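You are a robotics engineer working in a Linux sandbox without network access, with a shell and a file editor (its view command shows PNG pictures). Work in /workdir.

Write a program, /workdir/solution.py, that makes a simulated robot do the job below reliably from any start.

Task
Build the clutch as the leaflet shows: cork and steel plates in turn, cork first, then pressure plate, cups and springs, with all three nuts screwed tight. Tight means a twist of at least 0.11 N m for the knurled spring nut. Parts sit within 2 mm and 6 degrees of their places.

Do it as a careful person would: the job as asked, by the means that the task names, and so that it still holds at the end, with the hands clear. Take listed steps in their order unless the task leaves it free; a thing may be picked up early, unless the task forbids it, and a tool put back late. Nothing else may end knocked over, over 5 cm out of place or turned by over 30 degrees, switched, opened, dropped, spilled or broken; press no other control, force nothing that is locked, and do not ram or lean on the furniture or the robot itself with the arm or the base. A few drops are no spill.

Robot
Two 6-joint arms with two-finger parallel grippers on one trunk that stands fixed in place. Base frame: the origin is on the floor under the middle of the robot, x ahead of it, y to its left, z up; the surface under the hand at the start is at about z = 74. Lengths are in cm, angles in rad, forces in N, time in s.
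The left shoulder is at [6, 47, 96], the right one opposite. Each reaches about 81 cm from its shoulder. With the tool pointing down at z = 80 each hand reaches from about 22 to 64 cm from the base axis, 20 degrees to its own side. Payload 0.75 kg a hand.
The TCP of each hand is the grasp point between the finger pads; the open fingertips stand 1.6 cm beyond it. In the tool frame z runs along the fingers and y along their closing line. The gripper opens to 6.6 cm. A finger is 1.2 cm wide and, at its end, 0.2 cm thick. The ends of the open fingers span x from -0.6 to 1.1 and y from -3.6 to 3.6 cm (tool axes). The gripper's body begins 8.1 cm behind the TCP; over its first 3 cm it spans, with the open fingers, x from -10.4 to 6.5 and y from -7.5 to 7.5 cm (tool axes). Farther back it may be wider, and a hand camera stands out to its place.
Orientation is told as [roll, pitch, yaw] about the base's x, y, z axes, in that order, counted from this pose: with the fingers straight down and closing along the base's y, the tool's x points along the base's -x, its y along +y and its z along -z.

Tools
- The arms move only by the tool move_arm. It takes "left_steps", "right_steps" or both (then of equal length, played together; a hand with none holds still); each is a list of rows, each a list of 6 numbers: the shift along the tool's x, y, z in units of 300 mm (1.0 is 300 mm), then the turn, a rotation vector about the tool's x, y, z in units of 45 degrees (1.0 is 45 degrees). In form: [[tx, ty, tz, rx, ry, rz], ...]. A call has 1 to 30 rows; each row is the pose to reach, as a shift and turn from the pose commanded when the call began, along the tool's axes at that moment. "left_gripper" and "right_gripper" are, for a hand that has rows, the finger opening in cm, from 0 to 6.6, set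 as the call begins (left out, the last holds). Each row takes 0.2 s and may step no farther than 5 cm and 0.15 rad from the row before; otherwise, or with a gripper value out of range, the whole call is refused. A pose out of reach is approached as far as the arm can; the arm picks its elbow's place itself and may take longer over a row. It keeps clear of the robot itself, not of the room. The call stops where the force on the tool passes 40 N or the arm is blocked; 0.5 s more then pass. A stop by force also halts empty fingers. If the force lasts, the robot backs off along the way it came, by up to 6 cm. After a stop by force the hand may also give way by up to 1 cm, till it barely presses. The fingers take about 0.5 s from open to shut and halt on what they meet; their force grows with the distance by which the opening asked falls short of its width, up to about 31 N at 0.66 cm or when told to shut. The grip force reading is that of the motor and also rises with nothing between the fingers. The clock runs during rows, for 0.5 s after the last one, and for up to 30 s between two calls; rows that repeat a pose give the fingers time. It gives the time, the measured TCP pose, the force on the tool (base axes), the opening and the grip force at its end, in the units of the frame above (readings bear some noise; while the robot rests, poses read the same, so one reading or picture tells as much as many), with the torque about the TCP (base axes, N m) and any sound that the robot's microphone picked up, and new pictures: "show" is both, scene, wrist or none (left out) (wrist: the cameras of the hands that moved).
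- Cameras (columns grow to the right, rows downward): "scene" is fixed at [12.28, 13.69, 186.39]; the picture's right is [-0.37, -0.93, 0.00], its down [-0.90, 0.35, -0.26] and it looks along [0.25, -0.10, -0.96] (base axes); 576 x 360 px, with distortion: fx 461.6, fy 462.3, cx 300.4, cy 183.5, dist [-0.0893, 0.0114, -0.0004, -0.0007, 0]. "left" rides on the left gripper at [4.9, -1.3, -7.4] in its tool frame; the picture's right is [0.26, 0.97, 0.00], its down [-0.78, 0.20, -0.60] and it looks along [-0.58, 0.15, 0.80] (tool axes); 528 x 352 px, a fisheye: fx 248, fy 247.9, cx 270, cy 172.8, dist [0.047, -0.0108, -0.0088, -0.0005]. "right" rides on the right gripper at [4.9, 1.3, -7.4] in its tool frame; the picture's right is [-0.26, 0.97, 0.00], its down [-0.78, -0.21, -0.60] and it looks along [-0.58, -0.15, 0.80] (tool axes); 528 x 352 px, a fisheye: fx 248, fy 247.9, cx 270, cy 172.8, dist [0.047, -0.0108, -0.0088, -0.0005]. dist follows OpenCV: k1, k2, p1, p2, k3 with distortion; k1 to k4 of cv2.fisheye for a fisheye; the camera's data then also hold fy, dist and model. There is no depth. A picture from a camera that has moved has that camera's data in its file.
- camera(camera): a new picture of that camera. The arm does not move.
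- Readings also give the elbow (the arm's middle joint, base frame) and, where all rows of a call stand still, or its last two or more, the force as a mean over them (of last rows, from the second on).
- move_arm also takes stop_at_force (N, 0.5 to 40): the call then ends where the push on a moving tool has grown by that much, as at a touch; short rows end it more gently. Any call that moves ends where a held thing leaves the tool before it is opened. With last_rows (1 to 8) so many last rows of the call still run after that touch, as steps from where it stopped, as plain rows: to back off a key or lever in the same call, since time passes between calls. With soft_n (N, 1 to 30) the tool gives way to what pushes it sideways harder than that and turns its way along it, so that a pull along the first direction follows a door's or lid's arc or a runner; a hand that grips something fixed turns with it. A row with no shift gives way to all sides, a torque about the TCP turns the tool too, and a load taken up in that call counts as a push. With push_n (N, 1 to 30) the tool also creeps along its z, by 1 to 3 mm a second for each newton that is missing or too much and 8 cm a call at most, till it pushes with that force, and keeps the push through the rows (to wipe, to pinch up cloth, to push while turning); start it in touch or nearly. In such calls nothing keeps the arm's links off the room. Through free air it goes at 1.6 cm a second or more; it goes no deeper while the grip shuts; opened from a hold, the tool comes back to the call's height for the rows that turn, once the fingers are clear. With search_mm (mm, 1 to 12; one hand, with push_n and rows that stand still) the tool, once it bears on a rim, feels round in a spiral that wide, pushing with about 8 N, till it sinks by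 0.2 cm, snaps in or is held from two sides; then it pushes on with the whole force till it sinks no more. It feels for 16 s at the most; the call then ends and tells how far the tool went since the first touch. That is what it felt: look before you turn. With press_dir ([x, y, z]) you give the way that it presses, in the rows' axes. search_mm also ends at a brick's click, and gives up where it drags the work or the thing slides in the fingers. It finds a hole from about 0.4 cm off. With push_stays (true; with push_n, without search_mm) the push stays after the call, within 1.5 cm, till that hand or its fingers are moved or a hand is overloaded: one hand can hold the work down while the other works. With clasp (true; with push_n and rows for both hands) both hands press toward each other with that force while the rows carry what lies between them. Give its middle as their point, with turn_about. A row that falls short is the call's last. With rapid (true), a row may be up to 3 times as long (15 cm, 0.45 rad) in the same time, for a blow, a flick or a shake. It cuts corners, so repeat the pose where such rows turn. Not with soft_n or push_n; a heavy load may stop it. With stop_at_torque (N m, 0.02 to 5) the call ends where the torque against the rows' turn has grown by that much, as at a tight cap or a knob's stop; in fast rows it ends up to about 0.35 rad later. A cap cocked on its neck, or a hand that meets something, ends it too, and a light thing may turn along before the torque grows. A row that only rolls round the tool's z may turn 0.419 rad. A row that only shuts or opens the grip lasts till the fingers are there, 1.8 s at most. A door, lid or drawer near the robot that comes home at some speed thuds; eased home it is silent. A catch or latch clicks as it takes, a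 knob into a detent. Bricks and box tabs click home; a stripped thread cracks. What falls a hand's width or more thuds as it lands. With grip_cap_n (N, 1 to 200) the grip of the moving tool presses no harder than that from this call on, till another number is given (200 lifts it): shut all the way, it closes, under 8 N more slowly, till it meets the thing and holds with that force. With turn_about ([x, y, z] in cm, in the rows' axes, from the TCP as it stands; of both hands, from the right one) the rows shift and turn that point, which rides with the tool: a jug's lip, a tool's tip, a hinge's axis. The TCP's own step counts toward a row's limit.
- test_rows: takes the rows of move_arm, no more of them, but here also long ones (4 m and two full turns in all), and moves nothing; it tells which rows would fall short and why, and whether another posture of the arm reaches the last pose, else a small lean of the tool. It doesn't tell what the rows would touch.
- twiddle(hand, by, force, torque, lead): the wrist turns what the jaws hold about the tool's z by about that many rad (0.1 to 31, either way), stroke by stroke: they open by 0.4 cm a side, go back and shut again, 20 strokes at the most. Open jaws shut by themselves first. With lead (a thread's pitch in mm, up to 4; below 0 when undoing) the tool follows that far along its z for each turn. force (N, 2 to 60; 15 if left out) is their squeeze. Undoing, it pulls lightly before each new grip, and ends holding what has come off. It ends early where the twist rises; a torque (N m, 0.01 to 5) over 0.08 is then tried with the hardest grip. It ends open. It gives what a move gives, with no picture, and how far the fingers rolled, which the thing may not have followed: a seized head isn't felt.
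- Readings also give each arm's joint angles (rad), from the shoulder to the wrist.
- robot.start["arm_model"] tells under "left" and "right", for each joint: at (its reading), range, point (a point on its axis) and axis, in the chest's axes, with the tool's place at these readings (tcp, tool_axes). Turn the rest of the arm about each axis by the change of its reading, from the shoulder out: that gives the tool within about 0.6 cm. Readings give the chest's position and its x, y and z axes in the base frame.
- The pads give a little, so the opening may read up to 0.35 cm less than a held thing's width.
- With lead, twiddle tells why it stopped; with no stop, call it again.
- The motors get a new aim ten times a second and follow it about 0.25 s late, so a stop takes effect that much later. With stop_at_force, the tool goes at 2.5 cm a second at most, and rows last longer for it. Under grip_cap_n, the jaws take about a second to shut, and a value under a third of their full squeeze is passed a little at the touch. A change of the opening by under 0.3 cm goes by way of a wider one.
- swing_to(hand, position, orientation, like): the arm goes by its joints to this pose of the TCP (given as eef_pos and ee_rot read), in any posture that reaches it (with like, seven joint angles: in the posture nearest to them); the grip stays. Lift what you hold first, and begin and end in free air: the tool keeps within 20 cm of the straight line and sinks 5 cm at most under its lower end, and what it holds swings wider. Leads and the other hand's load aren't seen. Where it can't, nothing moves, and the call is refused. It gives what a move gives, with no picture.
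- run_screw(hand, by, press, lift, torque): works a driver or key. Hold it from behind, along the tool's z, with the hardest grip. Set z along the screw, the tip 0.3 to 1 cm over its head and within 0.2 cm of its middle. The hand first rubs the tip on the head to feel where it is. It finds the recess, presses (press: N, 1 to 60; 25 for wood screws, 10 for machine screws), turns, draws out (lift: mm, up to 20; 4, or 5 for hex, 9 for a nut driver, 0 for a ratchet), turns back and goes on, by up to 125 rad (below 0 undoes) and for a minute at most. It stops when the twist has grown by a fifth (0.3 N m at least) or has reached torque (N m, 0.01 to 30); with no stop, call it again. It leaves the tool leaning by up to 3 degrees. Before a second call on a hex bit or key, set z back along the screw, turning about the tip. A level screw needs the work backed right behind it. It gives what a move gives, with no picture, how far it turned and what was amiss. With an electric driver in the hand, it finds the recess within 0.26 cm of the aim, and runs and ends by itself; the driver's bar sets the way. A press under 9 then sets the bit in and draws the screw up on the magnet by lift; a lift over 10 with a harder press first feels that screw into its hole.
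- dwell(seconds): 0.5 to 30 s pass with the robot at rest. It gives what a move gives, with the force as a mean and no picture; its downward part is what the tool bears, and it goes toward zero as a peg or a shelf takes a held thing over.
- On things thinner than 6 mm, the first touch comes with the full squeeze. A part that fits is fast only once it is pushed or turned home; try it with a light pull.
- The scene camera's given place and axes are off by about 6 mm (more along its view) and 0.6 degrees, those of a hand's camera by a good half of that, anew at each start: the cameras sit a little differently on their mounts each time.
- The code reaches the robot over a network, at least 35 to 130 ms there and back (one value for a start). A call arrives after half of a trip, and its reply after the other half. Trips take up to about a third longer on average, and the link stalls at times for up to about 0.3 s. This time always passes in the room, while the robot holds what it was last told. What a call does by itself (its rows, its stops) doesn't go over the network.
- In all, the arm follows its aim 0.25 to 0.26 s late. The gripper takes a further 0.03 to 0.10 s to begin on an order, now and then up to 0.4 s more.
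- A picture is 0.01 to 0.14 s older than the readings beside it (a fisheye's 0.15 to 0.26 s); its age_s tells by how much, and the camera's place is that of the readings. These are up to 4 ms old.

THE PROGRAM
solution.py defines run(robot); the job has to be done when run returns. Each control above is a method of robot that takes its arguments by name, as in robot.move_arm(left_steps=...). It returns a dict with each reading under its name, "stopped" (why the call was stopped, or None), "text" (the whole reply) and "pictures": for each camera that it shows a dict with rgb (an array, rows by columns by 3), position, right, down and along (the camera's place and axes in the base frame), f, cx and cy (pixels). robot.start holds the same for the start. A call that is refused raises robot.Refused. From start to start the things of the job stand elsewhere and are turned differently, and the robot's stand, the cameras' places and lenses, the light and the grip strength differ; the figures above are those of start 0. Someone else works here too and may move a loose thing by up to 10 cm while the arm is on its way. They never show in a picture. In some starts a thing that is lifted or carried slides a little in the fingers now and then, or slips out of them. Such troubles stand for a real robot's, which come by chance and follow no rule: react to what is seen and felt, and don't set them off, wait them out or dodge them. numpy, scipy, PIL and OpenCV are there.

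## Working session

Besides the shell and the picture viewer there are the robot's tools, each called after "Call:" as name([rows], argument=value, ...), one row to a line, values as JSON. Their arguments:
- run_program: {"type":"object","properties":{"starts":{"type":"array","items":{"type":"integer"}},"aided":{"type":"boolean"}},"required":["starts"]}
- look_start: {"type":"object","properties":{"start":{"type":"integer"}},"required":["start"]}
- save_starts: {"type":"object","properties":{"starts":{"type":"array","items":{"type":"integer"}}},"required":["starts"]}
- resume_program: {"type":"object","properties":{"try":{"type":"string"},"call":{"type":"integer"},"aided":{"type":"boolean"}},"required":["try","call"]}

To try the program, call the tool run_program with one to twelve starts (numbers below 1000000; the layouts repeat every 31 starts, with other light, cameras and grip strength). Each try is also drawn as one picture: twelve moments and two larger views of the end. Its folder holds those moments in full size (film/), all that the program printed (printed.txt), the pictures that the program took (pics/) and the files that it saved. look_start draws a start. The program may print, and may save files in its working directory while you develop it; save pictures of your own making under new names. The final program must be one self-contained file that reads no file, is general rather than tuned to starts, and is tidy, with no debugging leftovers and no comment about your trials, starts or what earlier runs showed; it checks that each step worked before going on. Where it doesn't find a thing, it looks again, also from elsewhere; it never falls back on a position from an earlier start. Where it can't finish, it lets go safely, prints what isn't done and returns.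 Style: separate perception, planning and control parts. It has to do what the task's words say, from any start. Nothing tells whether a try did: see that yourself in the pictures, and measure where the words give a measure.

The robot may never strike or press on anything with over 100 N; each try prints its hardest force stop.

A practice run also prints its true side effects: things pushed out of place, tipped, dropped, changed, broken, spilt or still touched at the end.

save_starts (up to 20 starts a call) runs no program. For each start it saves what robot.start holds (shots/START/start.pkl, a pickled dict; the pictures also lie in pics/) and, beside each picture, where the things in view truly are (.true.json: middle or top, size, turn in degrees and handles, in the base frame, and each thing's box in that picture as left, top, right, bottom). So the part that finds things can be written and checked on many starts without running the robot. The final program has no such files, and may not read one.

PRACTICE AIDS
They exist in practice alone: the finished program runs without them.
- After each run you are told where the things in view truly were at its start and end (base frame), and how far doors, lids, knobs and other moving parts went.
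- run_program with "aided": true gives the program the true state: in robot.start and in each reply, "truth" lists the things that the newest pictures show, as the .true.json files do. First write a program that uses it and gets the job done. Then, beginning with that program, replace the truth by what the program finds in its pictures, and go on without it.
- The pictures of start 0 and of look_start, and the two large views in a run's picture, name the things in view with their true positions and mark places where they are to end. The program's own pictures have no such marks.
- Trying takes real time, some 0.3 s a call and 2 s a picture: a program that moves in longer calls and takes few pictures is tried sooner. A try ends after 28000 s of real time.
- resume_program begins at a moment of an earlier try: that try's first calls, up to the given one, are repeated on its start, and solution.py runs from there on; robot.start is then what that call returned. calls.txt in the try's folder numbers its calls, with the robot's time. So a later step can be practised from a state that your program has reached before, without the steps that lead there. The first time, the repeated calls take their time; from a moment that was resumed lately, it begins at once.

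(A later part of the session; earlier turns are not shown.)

```bash
cd /workdir && cat src/k_arm.py src/l_work.py
```

```text
# --------------------------------------------------------------------------
# Control: one arm
# --------------------------------------------------------------------------

class Arm:
    """Moves one hand to true poses.

    A joint follows its aim only once that lies beyond the joint's friction (PLAY) and its
    sag, so the aims are led by that much; `slack` is where each aim lies within the play.
    """

    PLAY = np.array([2.5, 5.0, 5.0, 1.5, 1.5, 4.0]) * 1e-3
    LOADED_PLAY = np.array([0.0, 0.011, 0.0, 0.0, 0.0, 0.0])
    LIGHT = np.array([0, 0, 0, 1, 1, 1])
    SAG = np.array([-0.022, -0.02, 0.0])
    ROW_SHIFT, ROW_TURN, MOST_ROWS = 4.0, 0.13, 30
    HAUL_LEAD = 0.003

    def __init__(self, robot, hand, calibration):
        self.robot, self.hand, self.calibration = robot, hand, calibration
        self.linkage = calibration.linkage[hand]
        self.slack, self.lag = np.zeros(6), np.zeros(6)
        self.read(robot.start)

    def read(self, reply):
        self.joints = self.linkage.joints(read_tool(reply, self.hand))
        self.gap = reply[self.hand + "_finger_gap"]
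        self.torque = np.array(reply[self.hand + "_wrist_torque"])
        self.reply = reply

    def tool(self):
        return self.calibration.tool(self.hand, self.joints)

    def joints_for(self, tool):
        return self.calibration.joints(self.hand, tool, 0.15)

    def holds(self):
        """Whether something keeps the shut fingers apart."""
        return self.gap > 0.5

    def play(self, joints):
        return self.PLAY + self.LOADED_PLAY * self.linkage.levers(joints)[0]

    def aim(self, joints, slack):
        aim = joints + slack
        aim[Calibration.SAGGING] += self.SAG * self.linkage.levers(joints)
        return aim

    def aims(self, path):
        """The poses to command for passing through joint readings, and the readings and slack at the end."""
        slack, before = self.slack * self.LIGHT, self.joints
        poses = [self.linkage.forward(self.aim(self.joints, self.slack))]
        for joints in path:
            moving = np.abs(joints - before) > 4e-4
            slack = np.where(moving, self.play(joints) * np.sign(joints - before), slack)
            before = np.where(moving, joints, before)
            last, following = poses[-1], self.linkage.forward(self.aim(before, slack))
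            step = step_between(last, following)
            count = 1 + int(max(np.linalg.norm(step[:3]) / 4.9, np.linalg.norm(step[3:]) / 0.147))
            poses += [blend(last, following, (k + 1) / count) for k in range(count)]
        return poses, before, slack

    def send(self, steps, gap=None, **options):
        """Plays steps from the commanded pose, in cm and rad along the tool's axes."""
        rows = [list(np.r_[step[:3] / 30, step[3:] / (np.pi / 4)]) for step in np.array(steps, float)]
        if gap is not None:
            options[self.hand + "_gripper"] = float(np.clip(gap, 0, 6.6))
        try:
            self.read(self.robot.move_arm(**{self.hand + "_steps": rows}, **options))
        except self.robot.Refused as refusal:
            raise Setback("a move was refused: %s" % refusal) from refusal

    def follow(self, path, gap=None, rest=0, **options):
        """Passes through joint readings, one a row, and stays at the last for `rest` more rows."""
        poses, joints, slack = self.aims(path)
        if len(poses) - 1 + rest > self.MOST_ROWS:
            part = min(len(path) * 2 // 3, self.MOST_ROWS - 4)
            self.follow(path[:part], gap, **{**options, "show": "none"})
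            return self.follow(path[part:], None, rest, **options)
        before, play = self.joints, self.play(joints)
        self.send([step_between(poses[0], aim) for aim in poses[1:] + poses[-1:] * rest], gap, **options)
        self.lag = slack + joints - self.joints
        driven = (np.abs(slack) > 0.9 * play) & (np.abs(self.joints - before) > 1.5e-3)
        self.slack = np.clip(self.lag, -play, play)
        self.slack += 0.6 * driven * (slack - self.slack)
        self.heed_stop()

    def heed_block(self):
        """Notes that the last move fell short because the hand met something."""
        self.slack = self.lag

    def heed_stop(self):
        """A stop puts the aims where the joints are; any but the asked one on torque is a setback."""
        if self.reply["stopped"]:
            self.slack = self.joints - self.aim(self.joints, 0)
            if "left the tool" in self.reply["stopped"]:
                raise Slip("a part slipped out of the fingers")
            if "torque grew" not in self.reply["stopped"]:
                raise Setback(self.reply["stopped"])

    def roll(self, angle, pivot, stride=0.4, **options):
        """Turns the wrist alone, about a line along the fingers; this shakes the other joints to their aims."""
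        count = 1 + int(abs(angle) / stride)
        self.send([np.r_[0, 0, 0, 0, 0, angle * (k + 1) / count] for k in range(count)],
                  turn_about=[float(pivot[0]), float(pivot[1]), 0.0], **options)
        self.slack = self.slack * np.exp(-(angle / 3) ** 2)
        self.slack[5] = np.sign(angle) * self.PLAY[5]
        self.heed_stop()

    def swivel(self, angle, pivot, press=0.0, **options):
        """Turns the hand slowly clockwise about the vertical through a riding point, aiming lower by `press`."""
        shares, tool = np.linspace(0, 1, 2 + int(abs(angle) / 0.07))[1:], raised(self.tool(), -press)
        self.follow([self.joints_for(swivelled(tool, pivot, share * angle)) for share in shares], **options)

    def stir(self, tool, point, shifts, radii):
        """Circles a riding point about its place by the wrist, while the arm takes that place through shifts."""
        start, path = raised(self.tool(), self.miss(tool, point)[2]), []
        for k, (shift, radius) in enumerate(zip(shifts, radii)):
            path.append(self.nudged(self.joints_for(shifted(start, shift)), shifted(tool, shift + radius * heading(k)), point))
        self.follow(path)
        self.heed_block()

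    def rows_for(self, start, end, stride):
        step = step_between(start, end)
        return 1 + int(max(np.linalg.norm(step[:3]) / stride, np.linalg.norm(step[3:]) / self.ROW_TURN))

    def glide(self, tool, stride=2.0, **options):
        """Goes straight to a pose."""
        start = self.tool()
        count = self.rows_for(start, tool, stride)
        self.follow([self.joints_for(blend(start, tool, (k + 1) / count)) for k in range(count)], **options)

    def travel(self, waypoints, **options):
        """Goes through joint readings, easing in and out."""
        corners = np.array([self.joints] + list(waypoints))
        fine = np.concatenate([np.linspace(a, b, 20, endpoint=False) for a, b in zip(corners, corners[1:])]
                              + [corners[-1:]])
        tools = [self.linkage.forward(joints) for joints in fine]
        steps = np.array([step_between(a, b) for a, b in zip(tools, tools[1:])])
        costs = np.maximum(np.linalg.norm(steps[:, :3], axis=1) / self.ROW_SHIFT,
                           np.linalg.norm(steps[:, 3:], axis=1) / self.ROW_TURN) + 1e-9
        progress = np.r_[0, np.cumsum(costs)]
        count = int(progress[-1] + 3)
        pace = np.minimum(np.minimum(np.arange(count), np.arange(count)[::-1]) * 0.35 + 0.3, 1.0)
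        marks = np.cumsum(pace) / pace.sum() * progress[-1]
        self.follow(np.array([np.interp(marks, progress, column) for column in fine.T]).T, **options)

    def miss(self, tool, point):
        """How far a point that rides with the tool is from where a pose would put it, and the turn about the vertical."""
        return self.miss_at(self.joints, tool, point)

    def miss_at(self, joints, tool, point):
        now = self.calibration.tool(self.hand, joints)
        return np.r_[apply(tool, point) - apply(now, point), turn_vector(tool[:3, :3] @ now[:3, :3].T)[2]]

    def nudged(self, joints, tool, point):
        """Joint readings with the wrist so changed that a riding point is over its place."""
        joints = joints.copy()
        for _ in range(2):
            axes, pivots = (rows[3:] for rows in self.linkage.axes(joints + self.calibration.offsets(self.hand, joints)))
            answer = np.c_[np.cross(axes, apply(tool, point) - pivots)[:, :2], axes[:, 2]].T
            joints[3:] += np.linalg.solve(answer, self.miss_at(joints, tool, point)[[0, 1, 3]])
        return joints

    def edge(self, tool, point, stride=1.0, **options):
        """Brings a riding point to its place: the height by the arm, the rest by the wrist, which has little play."""
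        rise = self.miss(tool, point)[2]
        joints = self.nudged(self.joints_for(raised(self.tool(), rise)) if abs(rise) > 0.12 else self.joints, tool, point)
        count = 1 + int(max(abs(rise) / stride, np.abs(joints - self.joints).max() / self.ROW_TURN))
        self.follow(np.linspace(self.joints, joints, count + 1)[1:], **options)
        note('    edge %.2f' % rise, self.miss(tool, point))

    def descend(self, tool, point):
        """Lowers a riding point to its place in ever shorter steps; tells whether nothing stopped it short."""
        shortfall, surplus = 0.0, np.zeros(6)
        for _ in range(5):
            left = -self.miss(tool, point)[2]
            if left < 0.13 or shortfall > 0.7:
                break
            aim = raised(tool, min(0.25 * left, 0.35) * (left > 0.2))
            self.edge(aim, point, 0.4)
            shortfall += max(-self.miss(aim, point)[2], 0)
            surplus += self.lag - self.slack
        if shortfall > 0.7:
            self.slack = self.slack + surplus
        return self.miss(tool, point)[2] > -0.3

    def haul(self, shift):
        """Draws the basket along by aiming ever farther beyond it, most of all with the soft first joint; then eases off."""
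        start, way, length, aimed = self.tool(), unit(shift), np.linalg.norm(shift), 0.0
        lead = np.r_[self.HAUL_LEAD * np.cross(start[:3, 3] - self.linkage.shoulder, way)[2], np.zeros(5)]
        for _ in range(8):
            done = (self.tool() - start)[:3, 3] @ way
            note('haul %.2f of %.2f' % (done, aimed), (self.tool() - start)[:3, 3], lead[0], self.reply[self.hand + '_contact_force'], self.gap)
            if done > length - 0.3 or aimed > done + 3:
                break
            marks = np.linspace(aimed, aimed + min(length - done, 1.5), 7)[1:]
            self.follow([self.joints_for(shifted(start, mark * way)) + min(mark, 1) * lead for mark in marks], rest=1)
            self.heed_block()
            aimed = marks[-1]
        self.glide(shifted(self.tool(), -0.1 * way), rest=2)

    def alight(self, tool, point, within):
        """Comes down to a pose in free air, from above again if it sank too far."""
        for _ in range(3):
            self.descend(tool, point)
            self.settle(tool, point, 0.1, 2)
            if self.miss(tool, point)[2] < within:
                return
            self.edge(raised(tool, 0.1), point, 0.4)

    def settle(self, tool, point, within=0.07, tries=4):
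        """Corrects the hand till the readings put a riding point over its place."""
        for _ in range(tries):
            miss = self.miss(tool, point)
            if np.hypot(miss[0], miss[1]) < within and abs(miss[3]) < 0.012:
                return
            self.edge(raised(tool, -miss[2]), point)

    def grip(self, gap, **options):
        self.follow([self.joints], gap, rest=2, **options)

    def shot(self):
        """The picture of the last reply."""
        return Shot(self.hand, self.joints, self.gap, self.reply["pictures"][self.hand])


# --------------------------------------------------------------------------
# Control: looking, picking up and putting down
# --------------------------------------------------------------------------

SEE = {"rest": 2, "show": "wrist"}


class Load:
    """A part in a hand, its pose in the tool's frame, and the pose from which it was taken."""

    def __init__(self, part, hold, held, origin):
        self.part, self.hold, self.held, self.origin = part, hold, held, origin
        self.shape = part.shape

    def points(self):
        return apply(self.held, self.shape.extent())

    def foot(self):
        """The middle of the part's underside, in the tool's frame."""
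        return apply(self.held, self.shape.bottom * UP)

    def true_hold(self):
        return self.hold._replace(tool=inverse(self.held))


class Worker:
    """Handles the loose parts, with one arm at a time."""

    def __init__(self, robot):
        self.scene = Scene(robot.start)
        self.space = Space(self.scene)
        self.planner = Planner(self.scene, self.space)
        self.arms = {hand: Arm(robot, hand, self.scene.calibration) for hand in SIDES}
        self.arm, self.load = self.arms["left"], None
        self.parked = set()

    def park(self, hand):
        if hand not in self.parked:
            self.arm = self.arms[hand]
            self.go(pose(DOWNWARD, (32, 50 * SIDES[hand], 100)))
            self.parked.add(hand)

    def use(self, hand):
        """Makes a hand the working one, with the other out of its way."""
        for other in set(SIDES) - {hand}:
            self.park(other)
        self.arm = self.arms[hand]
        self.parked.discard(hand)

    def go(self, tool, **options):
        arm = self.arm
        points = [HAND_BODY, finger_points(max(arm.gap, options.get("gap") or 0))[::3]]
        points += [self.load.points()] if self.load else []
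        arm.travel(self.space.route(arm.hand, arm.joints, arm.joints_for(tool), np.concatenate(points)), **options)

    def rise(self, height=Planner.HOVER):
        self.arm.glide(raised(self.arm.tool(), height), 1.5, **SEE)

    def picture(self):
        return self.scene.calibration.picture(self.arm.shot())

    def look(self, target, distance, spin=0.0, slant=0.0, hands=SIDES):
        """Takes a picture of a point with the hand that sees it best; gives None if none does."""
        views = []
        for hand in hands:
            cost, tool = self.space.view(hand, np.asarray(target, float), distance, spin, slant)
            views.append((cost + 0.25 * (hand != self.arm.hand), hand, tool))
        _, hand, tool = min(views, key=first)
        if tool is None:
            return None
        self.use(hand)
        self.go(tool, gap=6.6, **SEE)
        return self.picture()

    def sight(self, part, reach):
        """Finds a loose part anew in the newest picture, and gives the change of its pose."""
        place = self.scene.refit(self.picture(), part, reach)
        if place is None:
            self.scene.lose(part)
            raise Setback("the %s is not where it was" % part.shape.name)
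        change, part.pose = place @ inverse(part.pose), place
        return change

    def pick(self, part, move):
        self.use(move.hand)
        arm, hold = self.arm, move.hold
        tool = self.planner.attempt = move.grasp @ hold.tool
        self.go(raised(tool, Planner.HOVER), gap=max(hold.width + ROOM, 4.0), **SEE)
        tool = self.sight(part, 1.2) @ tool
        arm.glide(raised(tool, 2.0), 1.0, **SEE)
        tool = self.sight(part, 0.4) @ tool
        arm.edge(raised(tool, 1.1), hold.pinch, gap=hold.width + ROOM + 0.3)
        arm.settle(tool, hold.pinch, 0.2)
        if self.space.clearance(apply(tool, [TIP]), [part]) > 0.1:
            arm.alight(tool, hold.pinch, 0.17 if isinstance(part.shape, Plate) else 0.3)
        else:
            arm.alight(raised(tool, 0.6), hold.pinch, 0.2)
            arm.descend(tool, hold.pinch)
        arm.grip(0)
        note('gap', arm.gap, 'of', hold.width, arm.miss(tool, hold.pinch))
        if abs(arm.gap - hold.width + 0.12) > 0.35:
            arm.grip(max(arm.gap, hold.width) + ROOM)
            self.scene.lose(part)
            raise Setback("the fingers missed the %s" % part.shape.name)
        held = inverse(arm.tool()) @ tool @ inverse(hold.tool)
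        held[1, 3] -= apply(held, apply(hold.tool, hold.pinch))[1]
        self.load = Load(part, hold, held, tool @ inverse(hold.tool))
        self.scene.parts.remove(part)
        self.rise()
        self.check_load(firm=False)

    def check_load(self, firm=True):
        """Finds how the part lies in the fingers now, and gives the picture."""
        load, tool, picture = self.load, self.arm.tool(), self.picture()
        if not self.arm.holds():
            raise Setback("the %s slipped out" % load.shape.name)
        fit = self.scene.refit_held(picture, tool, load.shape, load.held, firm)
        note('held', in_tool(load.held, inverse(tool) @ fit.pose), '%.2f %d gap %.2f' % (fit.support, fit.count, self.arm.gap), tell(fit.pose), true_near(load.shape, fit.pose))
        load.held, load.part.pose = inverse(tool) @ fit.pose, fit.pose
        return picture

    def let_go(self):
        self.arm.grip(max(self.arm.gap, self.load.hold.width) + 0.5)
        self.load = None

    def put_down(self, place):
        """Sets the held part down; `place` is its pose there."""
        arm, load = self.arm, self.load
        self.go(raised(place, Planner.HOVER) @ inverse(load.held), **SEE)
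        self.check_load()
        arm.glide(raised(place, 1.2) @ inverse(load.held), 1.2)
        tool = raised(place, 0.05) @ inverse(load.held)
        arm.descend(tool, load.foot())
        note('put miss', arm.miss(tool, load.foot()))
        load.part.pose = shifted(place, -arm.miss(tool, load.foot())[:3] * (1, 1, 0))
        self.scene.parts.append(load.part)
        self.let_go()
        self.rise()
        self.sight(load.part, 0.8)

    def drag_basket(self, drag):
        """Draws the basket a little way over the table, by one of its studs."""
        self.use(drag.hand)
        arm, basket = self.arm, self.scene.basket
        held = inverse(drag.tool) @ basket.pose
        self.go(raised(drag.tool, Planner.HOVER), gap=1.6, **SEE)
        self.sight_basket()
        tool = basket.pose @ inverse(held)
        arm.glide(raised(tool, 2.8), 1.0)
        arm.settle(tool, TIP, 0.15)
        arm.descend(tool, TIP)
        self.scene.basket_lost = True
        try:
            arm.grip(0)
            arm.haul(drag.shift)
        finally:
            shift = -arm.miss(tool, TIP)[:3] * (1, 1, 0)
            basket.pose, self.scene.basket_dragged = shifted(basket.pose, shift), self.scene.basket_dragged + shift
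            arm.grip(1.6)
        self.rise()

    def sight_basket(self):
        """Finds the basket anew in the newest picture."""
        if not self.scene.refit_basket(self.picture()):
            self.scene.basket_lost = True
            raise Setback("the basket is not where it was")

    def withdraw(self):
        """Takes the hand up and away from a step that failed; what it still holds is set down."""
        arm, load = self.arm, self.load
        clear = min(arm.tool()[2, 3] + Planner.HOVER, TABLE + 18)
        for _ in range(2):
            if arm.tool()[2, 3] < clear - 1.5:
                with suppress(Slip):
                    self.rise(clear - arm.tool()[2, 3])
        if load and not arm.holds():
            self.scene.leads.append(Thing(load.shape, arm.tool() @ load.held))
            self.load = None
        if self.load:
            place = self.planner.resting_place(arm.hand, load.true_hold(), load.part)
            self.put_down(load.origin if place is None else place)
```

```bash
cd /workdir && cat src/m_survey.py src/n_fit.py
```

```text
# --------------------------------------------------------------------------
# Control: looking the table over
# --------------------------------------------------------------------------

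class Surveyor:
    """Finds the things on the table."""

    # Targets ahead of the table's middle and toward the hand's own side, distances, and turns of the wrist.
    TRAY_VIEWS = [(0, 29, 36, 0.0), (-12, 38, 30, -0.7), (0, 29, 28, -1.6), (0, 29, 28, 1.6)]
    TABLE_VIEWS = [(12, 42, 28, 0.7), (15, 22, 28, 0.0), (14, 4, 28, -0.5), (0, 10, 28, 0.0),
                   (-13, 2, 28, 0.5), (-15, 20, 28, 0.0)]
    EDGE_VIEWS = [(x, y, 22, spin) for x, spin in ((-17, 0.9), (17, -0.9)) for y in (42, 28, 14, 2)[::-x // 17]]

    def __init__(self, worker):
        self.worker, self.scene, self.refuted = worker, worker.scene, []

    def views(self, hand, views, offset=(0, 0)):
        """Looks at places on the table one after the other, and yields the shots."""
        side = SIDES[hand]
        for x, y, distance, spin in views:
            target = apply(self.scene.middle(), (x + offset[0], side * (y + offset[1]), 1))
            if self.worker.look(target, distance, side * spin, hands=[hand]):
                yield self.worker.arm.shot()

    def find_tray(self, hand):
        if self.scene.spot_tray(self.worker.arms[hand].shot()):
            return
        for x, y in itertools.product((42, 52), (0, -14, 14)):
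            if self.worker.look((x, 10 + 32 * SIDES[hand] + y, TABLE), 38, hands=[hand]):
                if self.scene.spot_tray(self.worker.arm.shot()):
                    return
        raise Setback("the %s tray was not found" % hand)

    def find_basket(self):
        for offset, hand in itertools.product(((0, 0), (-8, 0), (4, 8)), SIDES):
            for _ in self.views(hand, [(0, 0, 34, 0.0)], offset):
                if self.scene.spot_basket(self.worker.picture(), self.scene.middle()[:3, 3], 18):
                    return
        raise Setback("the basket was not found")

    def find_leaflet(self):
        for x, hand in itertools.product((-12, -18), SIDES):
            tool = self.scene.middle() @ pose(pointing(0, 15 * DEG), (x, 10 * SIDES[hand], 28))
            if np.isfinite(self.worker.space.strain(hand, tool)):
                self.worker.use(hand)
                self.worker.go(tool, **SEE)
                if self.scene.spot_leaflet(self.worker.picture()):
                    return

    def survey(self):
        """Calibrates both arms while they look the table over, and gives their shots."""
        scene, shots = self.scene, []
        for hand in SIDES:
            self.find_tray(hand)
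        scene.leaflet = Thing(Leaflet(), scene.middle() @ flat_pose(15, 0, 0))
        for hand in SIDES:
            for views in (self.TRAY_VIEWS, self.TABLE_VIEWS):
                for shot in self.views(hand, views):
                    scene.calibrate(shot)
                    shots.append(shot)
                if not scene.basket:
                    self.find_basket()
                    self.find_leaflet()
        scene.calibration.solve(3)
        return shots

    def take_stock(self):
        """Finds the furniture of the job, and as many of the parts as lie in plain view."""
        scene, shots = self.scene, self.survey()
        for shape, hand in ((PressurePlate(), "right"), (SteelPlate(), "right"), (CorkPlate(), "left")):
            own = [shot for shot in shots if shot.hand == hand][:len(self.TRAY_VIEWS)]
            self.check(shape, scene.suspect_plates(own, shape, scene.trays[hand].pose[:3, 3], 14), 5)
        shapes = [Cup(), Nut(), Spring()]
        for shape, suspects in zip(shapes, scene.suspect_sleeves(shots, shapes, scene.middle()[:3, 3], 54)):
            self.check(shape, suspects)

    def check(self, shape, suspects, most=8):
        """Takes a close look at places that seem to show a part, as long as one of its kind is missing."""
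        scene, is_plate = self.scene, isinstance(shape, Plate)
        ranked = [(score * 0.5 ** self.letdowns(shape, place), place) for score, place in suspects]
        for score, place in sorted(ranked, key=first, reverse=True)[:most]:
            letdowns = self.letdowns(shape, place)
            if scene.missing(shape) <= 0 or not scene.is_new(shape, place) or letdowns > 2:
                continue
            note('suspect', shape.name, '%.2f' % score, tell(place))
            found = place
            if not (is_plate and score > 0.55):
                picture = self.worker.look(place[:3, 3], shape.close_look, (0, 1.4, -1.4)[letdowns], 0 if is_plate else 0.45)
                found = scene.identify(picture, shape, place) if picture else None
            if found is not None and scene.is_new(shape, found):
                scene.parts.append(Thing(shape, found))
            else:
                self.refuted.append(Thing(shape, place))

    def letdowns(self, shape, place):
        """How often a close look at a place did not show a kind of part."""
        return sum(apart(place, other.pose) < 1.2 for other in of_kind(self.refuted, shape))

    def check_shots(self, shots, shape, centre, reach, most):
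        """Follows up what some shots seem to show of a kind of part; tells whether one more was found."""
        scene, before = self.scene, self.scene.missing(shape)
        if shots:
            self.check(shape, scene.suspect_plates(shots, shape, centre, reach) if isinstance(shape, Plate)
                       else scene.suspect_sleeves(shots, [shape], centre, reach)[0], most)
        return scene.missing(shape) < before

    def follow_lead(self, lead):
        """Looks for a part round the place where it was last seen."""
        shots, centre = [], np.array([*lead.pose[:2, 3], TABLE + Tray.top])
        for spin, distance in ((0, 26), (1.4, 26), (-1.4, 32)):
            if self.worker.look(centre, distance, spin, 0.25):
                shots.append(self.worker.arm.shot())
                if self.check_shots(shots, lead.shape, centre, distance - 11, 1 + len(shots)):
                    return True
        return False

    def follow_leads(self):
        while self.scene.leads:
            self.follow_lead(self.scene.leads.pop())

    def search(self, shape):
        """Looks the whole table over for a kind of part, from new places each time."""
        for offset, views in (((0, 0), self.EDGE_VIEWS), ((2, -3), self.TRAY_VIEWS + self.TABLE_VIEWS),
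                              ((-3, 5), self.EDGE_VIEWS + self.TRAY_VIEWS)):
            for hand in SIDES:
                centre = apply(self.scene.middle(), (0, 24 * SIDES[hand], 0))
                if self.check_shots(list(self.views(hand, views, offset)), shape, centre, 32, 5):
                    return True
        return False


# --------------------------------------------------------------------------
# Control: putting a part into the basket
# --------------------------------------------------------------------------

class Fitter:
    """Brings the held part to its seat, by what the hand's camera sees of the part and the basket."""

    SPIRAL = np.r_[0, np.linspace(0.2, 0.55, 20), 0.4, 0.3, 0.15, 0, 0]
    OVER_STUDS, OVER_WALL = Basket.stud_top + 0.7, Basket.wall_top + 0.55

    def __init__(self, worker):
        self.worker, self.scene, self.planner = worker, worker.scene, worker.planner

    def over_seat(self, place, bottom):
        """The tool's pose with the held part's underside at this height over its place in the basket."""
        load = self.worker.load
        return self.scene.basket.pose @ raised(place, bottom - place[2, 3] - load.shape.bottom) @ inverse(load.held)

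    def check_aim(self, settled):
        load = self.worker.load
        seen = self.scene.refit_basket(self.worker.check_load(), [load.part], settled)
        note('  in basket', tell(inverse(self.scene.basket.pose) @ load.part.pose))
        return seen

    def line_up(self, place, bottom, settled):
        """Takes the held part to a height, and centres it there."""
        arm, load = self.worker.arm, self.worker.load
        arm.edge(self.over_seat(place, bottom), load.foot(), rest=1, show="wrist")
        if not self.check_aim(settled) and not settled:
            self.scene.basket_lost = True
            raise Setback("the basket is not where it was")
        arm.settle(self.over_seat(place, bottom), load.foot(), 0.1, 3)
        note('lined', arm.miss(self.over_seat(place, bottom), load.foot()))

    def bring(self, seat):
        """Brings the held part to just over the studs, and gives the pose in which it is to go down."""
        worker = self.worker
        place = self.planner.in_basket(worker.arm.hand, worker.load.true_hold(), seat)[1]
        if place is None:
            raise Setback("the %s does not fit in as it is held" % seat.shape.name)
        self.planner.attempt = self.over_seat(place, 12.0)
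        worker.go(self.over_seat(place, 12.0), **SEE)
        self.check_aim(False)
        worker.arm.glide(self.over_seat(place, 10.2), 1.0)
        self.line_up(place, self.OVER_STUDS, False)
        return place

    def back_off(self, place, above):
        """Lifts a held part that did not go in, and aims it anew."""
        self.worker.arm.glide(self.over_seat(place, above + 1.0), 0.7, **SEE)
        self.worker.check_load(firm=False)
        self.line_up(place, above, above < self.OVER_STUDS)

    def feel_in(self, tool):
        """Presses the held part lightly on what it has met, and moves it in a spiral about its place."""
        arm, foot = self.worker.arm, self.worker.load.foot()
        arm.stir(tool, foot, [(-arm.miss(tool, foot)[2] - 0.6) * UP] * len(self.SPIRAL), self.SPIRAL)
        note('felt in', arm.miss(tool, foot))

    def work_down(self, place, above, bottom):
        """Lowers the held part past an edge, on which it may catch."""
        arm, load = self.worker.arm, self.worker.load
        for count in range(4):
            if count:
                self.back_off(place, above)
            tool = self.over_seat(place, bottom)
            if not arm.descend(tool, load.foot()):
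                self.feel_in(tool)
                if not arm.descend(tool, load.foot()):
                    continue
            note('lowered', arm.miss(tool, load.foot()))
            return
        raise Setback("the %s does not go down" % load.shape.name)

    def insert(self, seat):
        worker, shape = self.worker, seat.shape
        place = self.bring(seat)
        if isinstance(shape, Sleeve):
            self.work_down(place, self.OVER_STUDS, self.OVER_WALL + 0.1)
        self.line_up(place, self.OVER_WALL, True)
        bottom = place[2, 3] + shape.bottom + self.planner.release_height(seat._replace(pose=place), worker.load.held)
        self.work_down(place, self.OVER_WALL, bottom)
        if isinstance(shape, SteelPlate):
            self.hook(self.over_seat(place, bottom))
        worker.let_go()
        worker.rise()

    def hook(self, tool):
        """Dips the far side of a held steel plate and draws it against the hub, which frees the teeth on the near side."""
        arm, load = self.worker.arm, self.worker.load
        pinch = apply(tool, load.hold.pinch)
        outward = unit((pinch - apply(tool, load.foot())) * (1, 1, 0))
        dip = turn(4 * DEG * np.cross(outward, UP))
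        tool = pose(dip, pinch - dip @ pinch) @ tool
        arm.glide(shifted(tool, -0.1 * outward), 1.0)
        arm.edge(shifted(tool, 0.3 * outward), load.hold.pinch, rest=1)
        note('hooked', arm.miss(tool, load.hold.pinch), outward)

    def hang_of(self, seat, picture):
        """How far the highest side of a part stands over its seat, and the part's pose; None if it is not seen."""
        scene = self.scene
        scene.refit_basket(picture, [Thing(seat.shape, scene.basket.pose @ seat.pose)])
        fit = scene.seat_fit(picture, seat)
        hang = fit.pose[2, 3] - seat.pose[2, 3] + 0.75 * seat.shape.size * np.sin(lean_of(fit.pose))
        note('LAID', seat.shape.name, 'hang %.2f' % hang, tell(fit.pose), 'want', tell(seat.pose), '%.2f %d' % (fit.support, fit.count), true_near(seat.shape, scene.basket.pose @ fit.pose), true_near(Basket, scene.basket.pose))
        return (hang, fit.pose) if merit(fit) > seat.shape.seated_merit else (None, None)

    def ease_in(self, seat, place, depth):
        """Sets the shut fingers on the highest side of a part that hangs; they sink to a depth, stir it and turn it."""
        worker, frame, shape = self.worker, self.scene.basket.pose, seat.shape
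        bearing = np.arctan2(-place[1, 2], -place[0, 2])
        twist = wrap(yaw_of(seat.pose) - yaw_of(place), 2 * np.pi / shape.symmetry) if shape.symmetry else 0.0
        point = place[:3, 3] + shape.touch_radius * (heading(bearing) + np.tan(lean_of(place)) * UP)
        point[2] += 0 if isinstance(shape, Plate) else shape.top
        hand, tool = self.planner.touch(point)
        worker.use(hand)
        worker.go(raised(tool, Planner.HOVER), gap=0, **SEE)
        self.scene.refit_basket(worker.picture(), [Thing(shape, frame @ place)])
        arm, tool = worker.arm, self.scene.basket.pose @ inverse(frame) @ tool
        arm.glide(raised(tool, 1.6), 1.0)
        arm.descend(raised(tool, 0.4), TIP)
        rows, bearing = np.arange(52), bearing + yaw_of(frame)
        shifts = [shape.touch_radius * (heading(bearing + angle) - heading(bearing)) + height * UP for angle, height in zip(
            np.interp(rows, (20, 48), (0, 1.2 * twist)), np.interp(rows, (0, 24, 51), (0.3, 0.1 - depth, -depth)))]
        arm.stir(tool, TIP, shifts, np.full(len(rows), 0.45))
        note('eased twist %.0f' % (twist / DEG), arm.miss(tool, TIP))
        worker.rise()

    def check_seat(self, seat):
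        """Makes sure that a part which was let go sits in its seat, and helps it in if it hangs."""
        worker, frame = self.worker, self.scene.basket.pose
        picture, depth = worker.picture(), 0.45
        for spin in (0, 1.3, -1.3) * 2:
            hang, place = self.hang_of(seat, picture) if picture else (None, None)
            if hang is not None and hang < seat.shape.most_hang:
                return
            picture = worker.look(apply(frame, seat.pose[:3, 3]), seat.shape.close_look, spin, 0.35)
            hang, place = self.hang_of(seat, picture) if picture else (None, None)
            if hang is not None and hang < seat.shape.most_hang:
                return
            if hang is not None:
                self.ease_in(seat, place, depth)
                depth = min(depth + 0.15, 0.8)
            picture = worker.picture() if hang is not None else None
        raise Impasse("the %s does not sit in its place" % seat.shape.name)
```

```bash
cd /workdir && cat src/o_nut.py src/p_job.py dev/harness.py
```

```text
# --------------------------------------------------------------------------
# Control: screwing a nut on
# --------------------------------------------------------------------------

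class NutRunner:
    """Starts a nut on its stud, runs it down by long rolls of the wrist and pulls it tight."""

    OPEN, LIFT = 2.6, 1.3
    TIGHT, PULL, AFTER_PULL = 0.112, 0.9, 0.4
    FREE_TURNS, TIGHT_TURNS, MOST_TURNS = 5.9, 7.2, 10

    def __init__(self, fitter):
        self.fitter, self.worker, self.scene, self.planner = fitter, fitter.worker, fitter.scene, fitter.planner

    def catch(self, place):
        """Stirs the held nut onto its stud and turns it; the thread has caught if the nut cannot be lifted then."""
        arm, foot = self.worker.arm, self.worker.load.foot()
        tool = self.fitter.over_seat(place, Basket.stud_top - 0.3)
        arm.descend(tool, foot)
        note('nut down', arm.miss(tool, foot))
        self.fitter.feel_in(tool)
        arm.swivel(Planner.FIRST_TURN, foot, 0.5)
        arm.heed_block()
        tool = arm.tool()
        note('nut turned', arm.miss(self.fitter.over_seat(place, Basket.stud_top), foot), arm.torque)
        arm.glide(raised(tool, self.LIFT), 0.4, rest=1)
        note('nut lifted', arm.miss(tool, foot))
        if arm.miss(tool, foot)[2] < -0.5 * self.LIFT:
            return False
        arm.heed_block()
        arm.glide(tool)
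        return True

    def start(self, seat):
        """Gets the held nut onto the thread of its stud."""
        fitter, worker = self.fitter, self.worker
        place = fitter.bring(seat)
        for count in range(5):
            if count:
                fitter.back_off(place, fitter.OVER_STUDS)
            if self.catch(place):
                worker.let_go()
                return worker.rise(3.0)
        raise Setback("the nut's thread did not catch")

    def take_hold(self, seat, sweep, angle):
        """Shuts the fingers on the nut, with the wrist rolled by an angle from the middle of its stroke."""
        worker, arm = self.worker, self.worker.arm

        def goal():
            return rolled(self.planner.nut_grip(arm.hand, seat, sweep), NUT_PINCH, angle)

        if np.linalg.norm(arm.miss(goal(), NUT_PINCH)[:3]) > 1.2:
            worker.go(raised(goal(), 3.0), gap=self.OPEN, **SEE)
        else:
            arm.grip(self.OPEN)
            arm.roll(arm.joints_for(goal())[5] - arm.joints[5], NUT_PINCH, show="wrist")
        note('  back', arm.miss(goal(), NUT_PINCH), true_near(Nut, self.scene.basket.pose @ seat.pose), true_near(Basket, self.scene.basket.pose))
        if not self.scene.refit_basket(worker.picture()) and arm.miss(goal(), NUT_PINCH)[2] < -1.2:
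            self.scene.basket_lost = True
            raise Setback("the basket is not where it was")
        tool = goal()
        if arm.miss(tool, NUT_PINCH)[2] < -2:
            arm.glide(raised(tool, 1.8), 1.0)
            arm.settle(tool, NUT_PINCH, 0.15, 2)
        elif arm.tool()[:3, 2] @ tool[:3, 2] < np.cos(2.5 * DEG):
            arm.glide(tool, 1.0)
        for _ in range(2):
            if abs(arm.miss(tool, NUT_PINCH)[2]) > 0.25:
                arm.edge(tool, NUT_PINCH, 0.5)
        arm.settle(tool, NUT_PINCH, 0.12, 2)
        arm.grip(0)
        note('  hold', arm.miss(tool, NUT_PINCH), 'gap', arm.gap, 'lean %.0f' % (180 - lean_of(tool) / DEG))
        if not 1.1 < arm.gap < 1.95:
            raise Setback("the fingers missed the nut on its stud")

    def spin(self, seat, most):
        """One long stroke of the wrist alone; gives its angle."""
        arm = self.worker.arm
        half = min(self.planner.nut_stroke(arm.hand, seat), most / 2)
        self.take_hold(seat, 0.0, -half)
        before = arm.joints[5]
        with suppress(Slip):
            arm.roll(2 * half, NUT_PINCH)
        note('spin %.2f of %.2f' % (arm.joints[5] - before, 2 * half), arm.reply['stopped'], arm.torque, arm.gap)
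        return arm.joints[5] - before

    def pull(self, seat):
        """One short stroke truly about the stud, on till the pads slip; tells whether the twist was enough."""
        arm = self.worker.arm
        self.take_hold(seat, -(self.PULL + self.AFTER_PULL) / 2, 0.0)
        before = yaw_of(arm.tool() @ pose(DOWNWARD))
        tight = False
        with suppress(Slip):
            arm.swivel(self.PULL, NUT_PINCH, stop_at_torque=self.TIGHT)
            tight = bool(arm.reply["stopped"]) or arm.torque[2] > self.TIGHT
            note('pull %.2f' % wrap(before - yaw_of(arm.tool() @ pose(DOWNWARD))), bool(arm.reply['stopped']), arm.torque, arm.gap)
            arm.swivel(self.AFTER_PULL, NUT_PINCH)
            tight = tight or arm.torque[2] > self.TIGHT
            note('after', arm.torque, arm.gap)
        return tight

    def tighten(self, seat, progress):
        """Turns a started nut till it was felt to be tight three times; `progress` counts the turns by stud."""
        worker, stud, tight = self.worker, seat.stud, 0
        worker.use(self.planner.nut_hand(seat))
        try:
            while progress[stud] < self.FREE_TURNS - 0.1:
                progress[stud] += self.spin(seat, 2 * np.pi * (self.FREE_TURNS - progress[stud])) / (2 * np.pi)
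                note('turns %.2f' % progress[stud])
            while progress[stud] < (self.TIGHT_TURNS if tight >= 3 else self.MOST_TURNS):
                tight = tight + 1 if self.pull(seat) else max(tight - 0.5, 0)
                progress[stud] += (self.PULL + self.AFTER_PULL) / (2 * np.pi)
                note('turns %.2f' % progress[stud], tight)
        finally:
            worker.arm.grip(self.OPEN)
            worker.rise()
        note('NUT DONE', true_near(Nut, self.scene.basket.pose @ seat.pose), true_near(Basket, self.scene.basket.pose))
        if tight < 3:
            raise Impasse("a nut was not felt to be tight")


# --------------------------------------------------------------------------
# The job
# --------------------------------------------------------------------------

class Job:
    """Fills the seats of the basket one after the other, trying again after a setback."""

    MOST_TRIES, MOST_MOVES = 11, 7

    def __init__(self, robot):
        self.worker = Worker(robot)
        self.scene, self.planner = self.worker.scene, self.worker.planner
        self.surveyor, self.fitter = Surveyor(self.worker), Fitter(self.worker)
        self.runner = NutRunner(self.fitter)
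        self.open_seats = seats(Basket())
        self.turns, self.loose_nuts, self.shifted = [0.0] * 3, 0, []

    def persist(self, step, *arguments):
        """Does a step; after a setback the hand is cleared and what has moved is found again."""
        reason = None
        for _ in range(self.MOST_TRIES):
            try:
                if reason:
                    self.recover()
                return step(*arguments)
            except Setback as setback:
                note('SETBACK', setback)
                print("Setback:", setback)
                reason = str(setback)
        raise Impasse(reason)

    def recover(self):
        self.planner.shun_attempt()
        self.worker.withdraw()
        if self.scene.basket_lost:
            self.surveyor.find_basket()
        self.surveyor.follow_leads()

    def clear_away(self, part):
        """Moves a part out of the way, and looks for what it may have hidden."""
        move, place = self.planner.aside(part), part.pose
        note('ASIDE', part.shape.name, '%.2f' % move.cost, move.hand)
        if not np.isfinite(move.cost):
            raise Impasse("there is no room for the %s" % part.shape.name)
        self.worker.pick(part, move)
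        self.shifted.append(part)
        if isinstance(part.shape, Plate) and self.scene.missing(SteelPlate) > 0:
            self.scene.leads.append(Thing(SteelPlate(), place))
        self.worker.put_down(move.place)
        self.surveyor.follow_leads()

    def make_room(self, part):
        """Shifts what keeps a part from its seat: another part, or else the basket."""
        blocker = self.planner.in_the_way(part, self.open_seats[0])
        if blocker:
            return self.clear_away(blocker)
        drag = self.planner.making_room(part)
        note('MAKE ROOM', drag and (drag.hand, drag.shift))
        if drag is None:
            raise Impasse("the %s cannot be taken from where it lies" % part.shape.name)
        self.worker.drag_basket(drag)
        self.surveyor.find_basket()

    def uncover_steel(self):
        """Takes the pressure plate off the steel plates, which it may hide."""
        scene = self.scene
        if scene.missing(PressurePlate) > 0:
            self.surveyor.search(PressurePlate())
        for lid in of_kind(scene.parts, PressurePlate):
            if lid not in self.shifted and (scene.missing(SteelPlate) > 0 or any(
                    lid in scene.lying_on(plate) for plate in of_kind(scene.parts, SteelPlate))):
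                self.clear_away(lid)

    def free_parts(self, shape):
        """Parts of a kind that can be taken; if there are none, one is uncovered or searched for."""
        scene = self.scene
        if isinstance(shape, SteelPlate):
            self.uncover_steel()
        for _ in range(4):
            known = of_kind(scene.parts, shape)
            free = [part for part in known if not scene.lying_on(part)]
            if free:
                return free
            if known:
                self.clear_away(scene.lying_on(known[0])[0])
            elif not self.surveyor.search(shape):
                break
        raise Impasse("no %s was found" % shape.name)

    def fetch(self, seat):
        """Gets a part into a hand that can bring it to the seat, setting it down on the way if need be."""
        for _ in range(self.MOST_MOVES):
            plans = [(self.planner.to_seat(part, seat), part) for part in self.free_parts(seat.shape)]
            plan, part = min(plans, key=lambda option: option[0].cost)
            note('MOVE', part.shape.name, '%.2f' % plan.cost, plan.move.hand, plan.move.hold and round(plan.move.hold.lean / DEG), plan.last, tell(part.pose))
            if not np.isfinite(plan.cost):
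                self.make_room(part)
                continue
            self.worker.pick(part, plan.move)
            if plan.last:
                return
            self.worker.put_down(plan.move.place)
        raise Setback("the %s did not get to its seat" % seat.shape.name)

    def mount(self, seat):
        self.fetch(seat)
        if isinstance(seat.shape, Nut):
            self.runner.start(seat)
        else:
            self.fitter.insert(seat)

    def fill(self, seat):
        self.persist(self.mount, seat)
        if not isinstance(seat.shape, Nut):
            self.persist(self.fitter.check_seat, seat)
        self.scene.basket.shape.mounted.append(Thing(seat.shape, seat.pose))
        self.open_seats.pop(0)
        if isinstance(seat.shape, Nut):
            try:
                self.persist(self.runner.tighten, seat, self.turns)
            except Impasse as impasse:
                note('IMPASSE', impasse)
                print("Setback:", impasse)
                self.loose_nuts += 1

    def build(self):
        self.persist(self.surveyor.take_stock)
        while self.open_seats:
            self.fill(self.open_seats[0])

    def finish(self):
        """Leaves both hands empty and clear, and tells what is not done."""
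        worker = self.worker
        for _ in range(3):
            try:
                if worker.load:
                    worker.withdraw()
                for hand in sorted(SIDES, key=lambda hand: hand != worker.arm.hand):
                    worker.park(hand)
                break
            except (Setback, Impasse) as trouble:
                print("Setback:", trouble)
        if self.open_seats:
            print("Not put in:", ", ".join(seat.shape.name for seat in self.open_seats))
        if self.loose_nuts:
            print("Not felt to be tight: %d of the nuts" % self.loose_nuts)
        if not self.open_seats and not self.loose_nuts:
            print("The clutch is built, and all three nuts are tight.")


def run(robot):
    job = Job(robot)
    try:
        job.build()
    except Impasse as impasse:
        print("Cannot go on:", impasse)
    job.finish()


# ---- development harness ----
import pickle, time, os, sys, types, glob
np.set_printoptions(suppress=True, linewidth=200, precision=2)
class Logged:
    def __init__(s, robot, n=0):
        s.r = robot; s.Refused = robot.Refused; s.start = robot.start; s.n = n; s.last = robot.start; s.truth = robot.start.get('truth', [])
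        s.f = open('log.pkl', 'wb'); pickle.dump(('start', {}, robot.start), s.f); s.f.flush()
    def __getattr__(s, name):
        if name.startswith('_'): raise AttributeError(name)
        def call(**kw):
            s.n += 1
            try: r = getattr(s.r, name)(**kw)
            except s.Refused as e:
                pickle.dump((name, kw, str(e)), s.f); s.f.flush(); raise
            pickle.dump((name, kw, r), s.f); s.f.flush(); s.last = r
            if r.get('pictures'): s.truth = r.get('truth', [])
            if r.get('stopped'): note('STOPPED', r['stopped'][:150])
            odd = [l for l in r['text'].split('\n') if not l.startswith(('time', 'left_', 'right_', 'chest', 'pictures', 'stopped', 'stops so far', 'left joints allow', 'right joints allow'))]
            if odd: note('TEXT', ' | '.join(odd)[:400])
            return r
        return call
_notes = open('notes.txt', 'w', buffering=1)
_robot = []
def note(*a): print('[%d]' % (_robot[0].n if _robot else 0), *a, file=_notes)
def logged(robot, n=0):
    _robot[:] = [Logged(robot, n)]; return _robot[0]
def _module():
    m = types.ModuleType(__name__); m.__dict__.update(globals()); sys.modules[__name__] = m
class _P(pickle.Pickler):
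    def persistent_id(s, o): return 'robot' if isinstance(o, Logged) else None
class _U(pickle.Unpickler):
    def persistent_load(s, i): return _robot[0]
    def find_class(s, m, n): return globals()[n] if m == __name__ or m == 'solution' else super().find_class(m, n)
def checkpoint(state, tag=''):
    _module()
    with open('state_%d.pkl' % _robot[0].n, 'wb') as f: _P(f).dump((_robot[0].last['time'], state))
    note('checkpoint', tag)
def restore(robot):
    """the newest checkpoint whose time is that of robot.start"""
    start = os.getcwd().split('_start')[-1]
    for p in sorted(glob.glob('/workdir/runs/*_start%s/state_*.pkl' % start), key=os.path.getmtime)[::-1]:
        if p.startswith(os.getcwd()): continue
        logged(robot, int(p.split('_')[-1][:-4])) if not _robot else None
        with open(p, 'rb') as f: t, state = _U(f).load()
        if abs(t - robot.start['time']) < .3:
            _robot[0].n = int(p.split('_')[-1][:-4]); note('restored', p); return state
    raise RuntimeError('no checkpoint at %s' % robot.start['time'])
def tell(T): return '%s yaw %.1f lean %.1f' % (T[:3, 3].round(2), yaw_of(T) / DEG, lean_of(T) / DEG)
def in_tool(a, b): return np.r_[b[:3, 3] - a[:3, 3], turn_vector(b[:3, :3] @ a[:3, :3].T) / DEG]
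def true_near(shape, T):
    c = [t for t in _robot[0].truth if t['name'].endswith(shape.name)]
    if not c: return ''
    t = min(c, key=lambda t: np.linalg.norm(t['centre'] - T[:3, 3])); return 'TRUE', t['centre'], t['yaw'], t['tilt']
```

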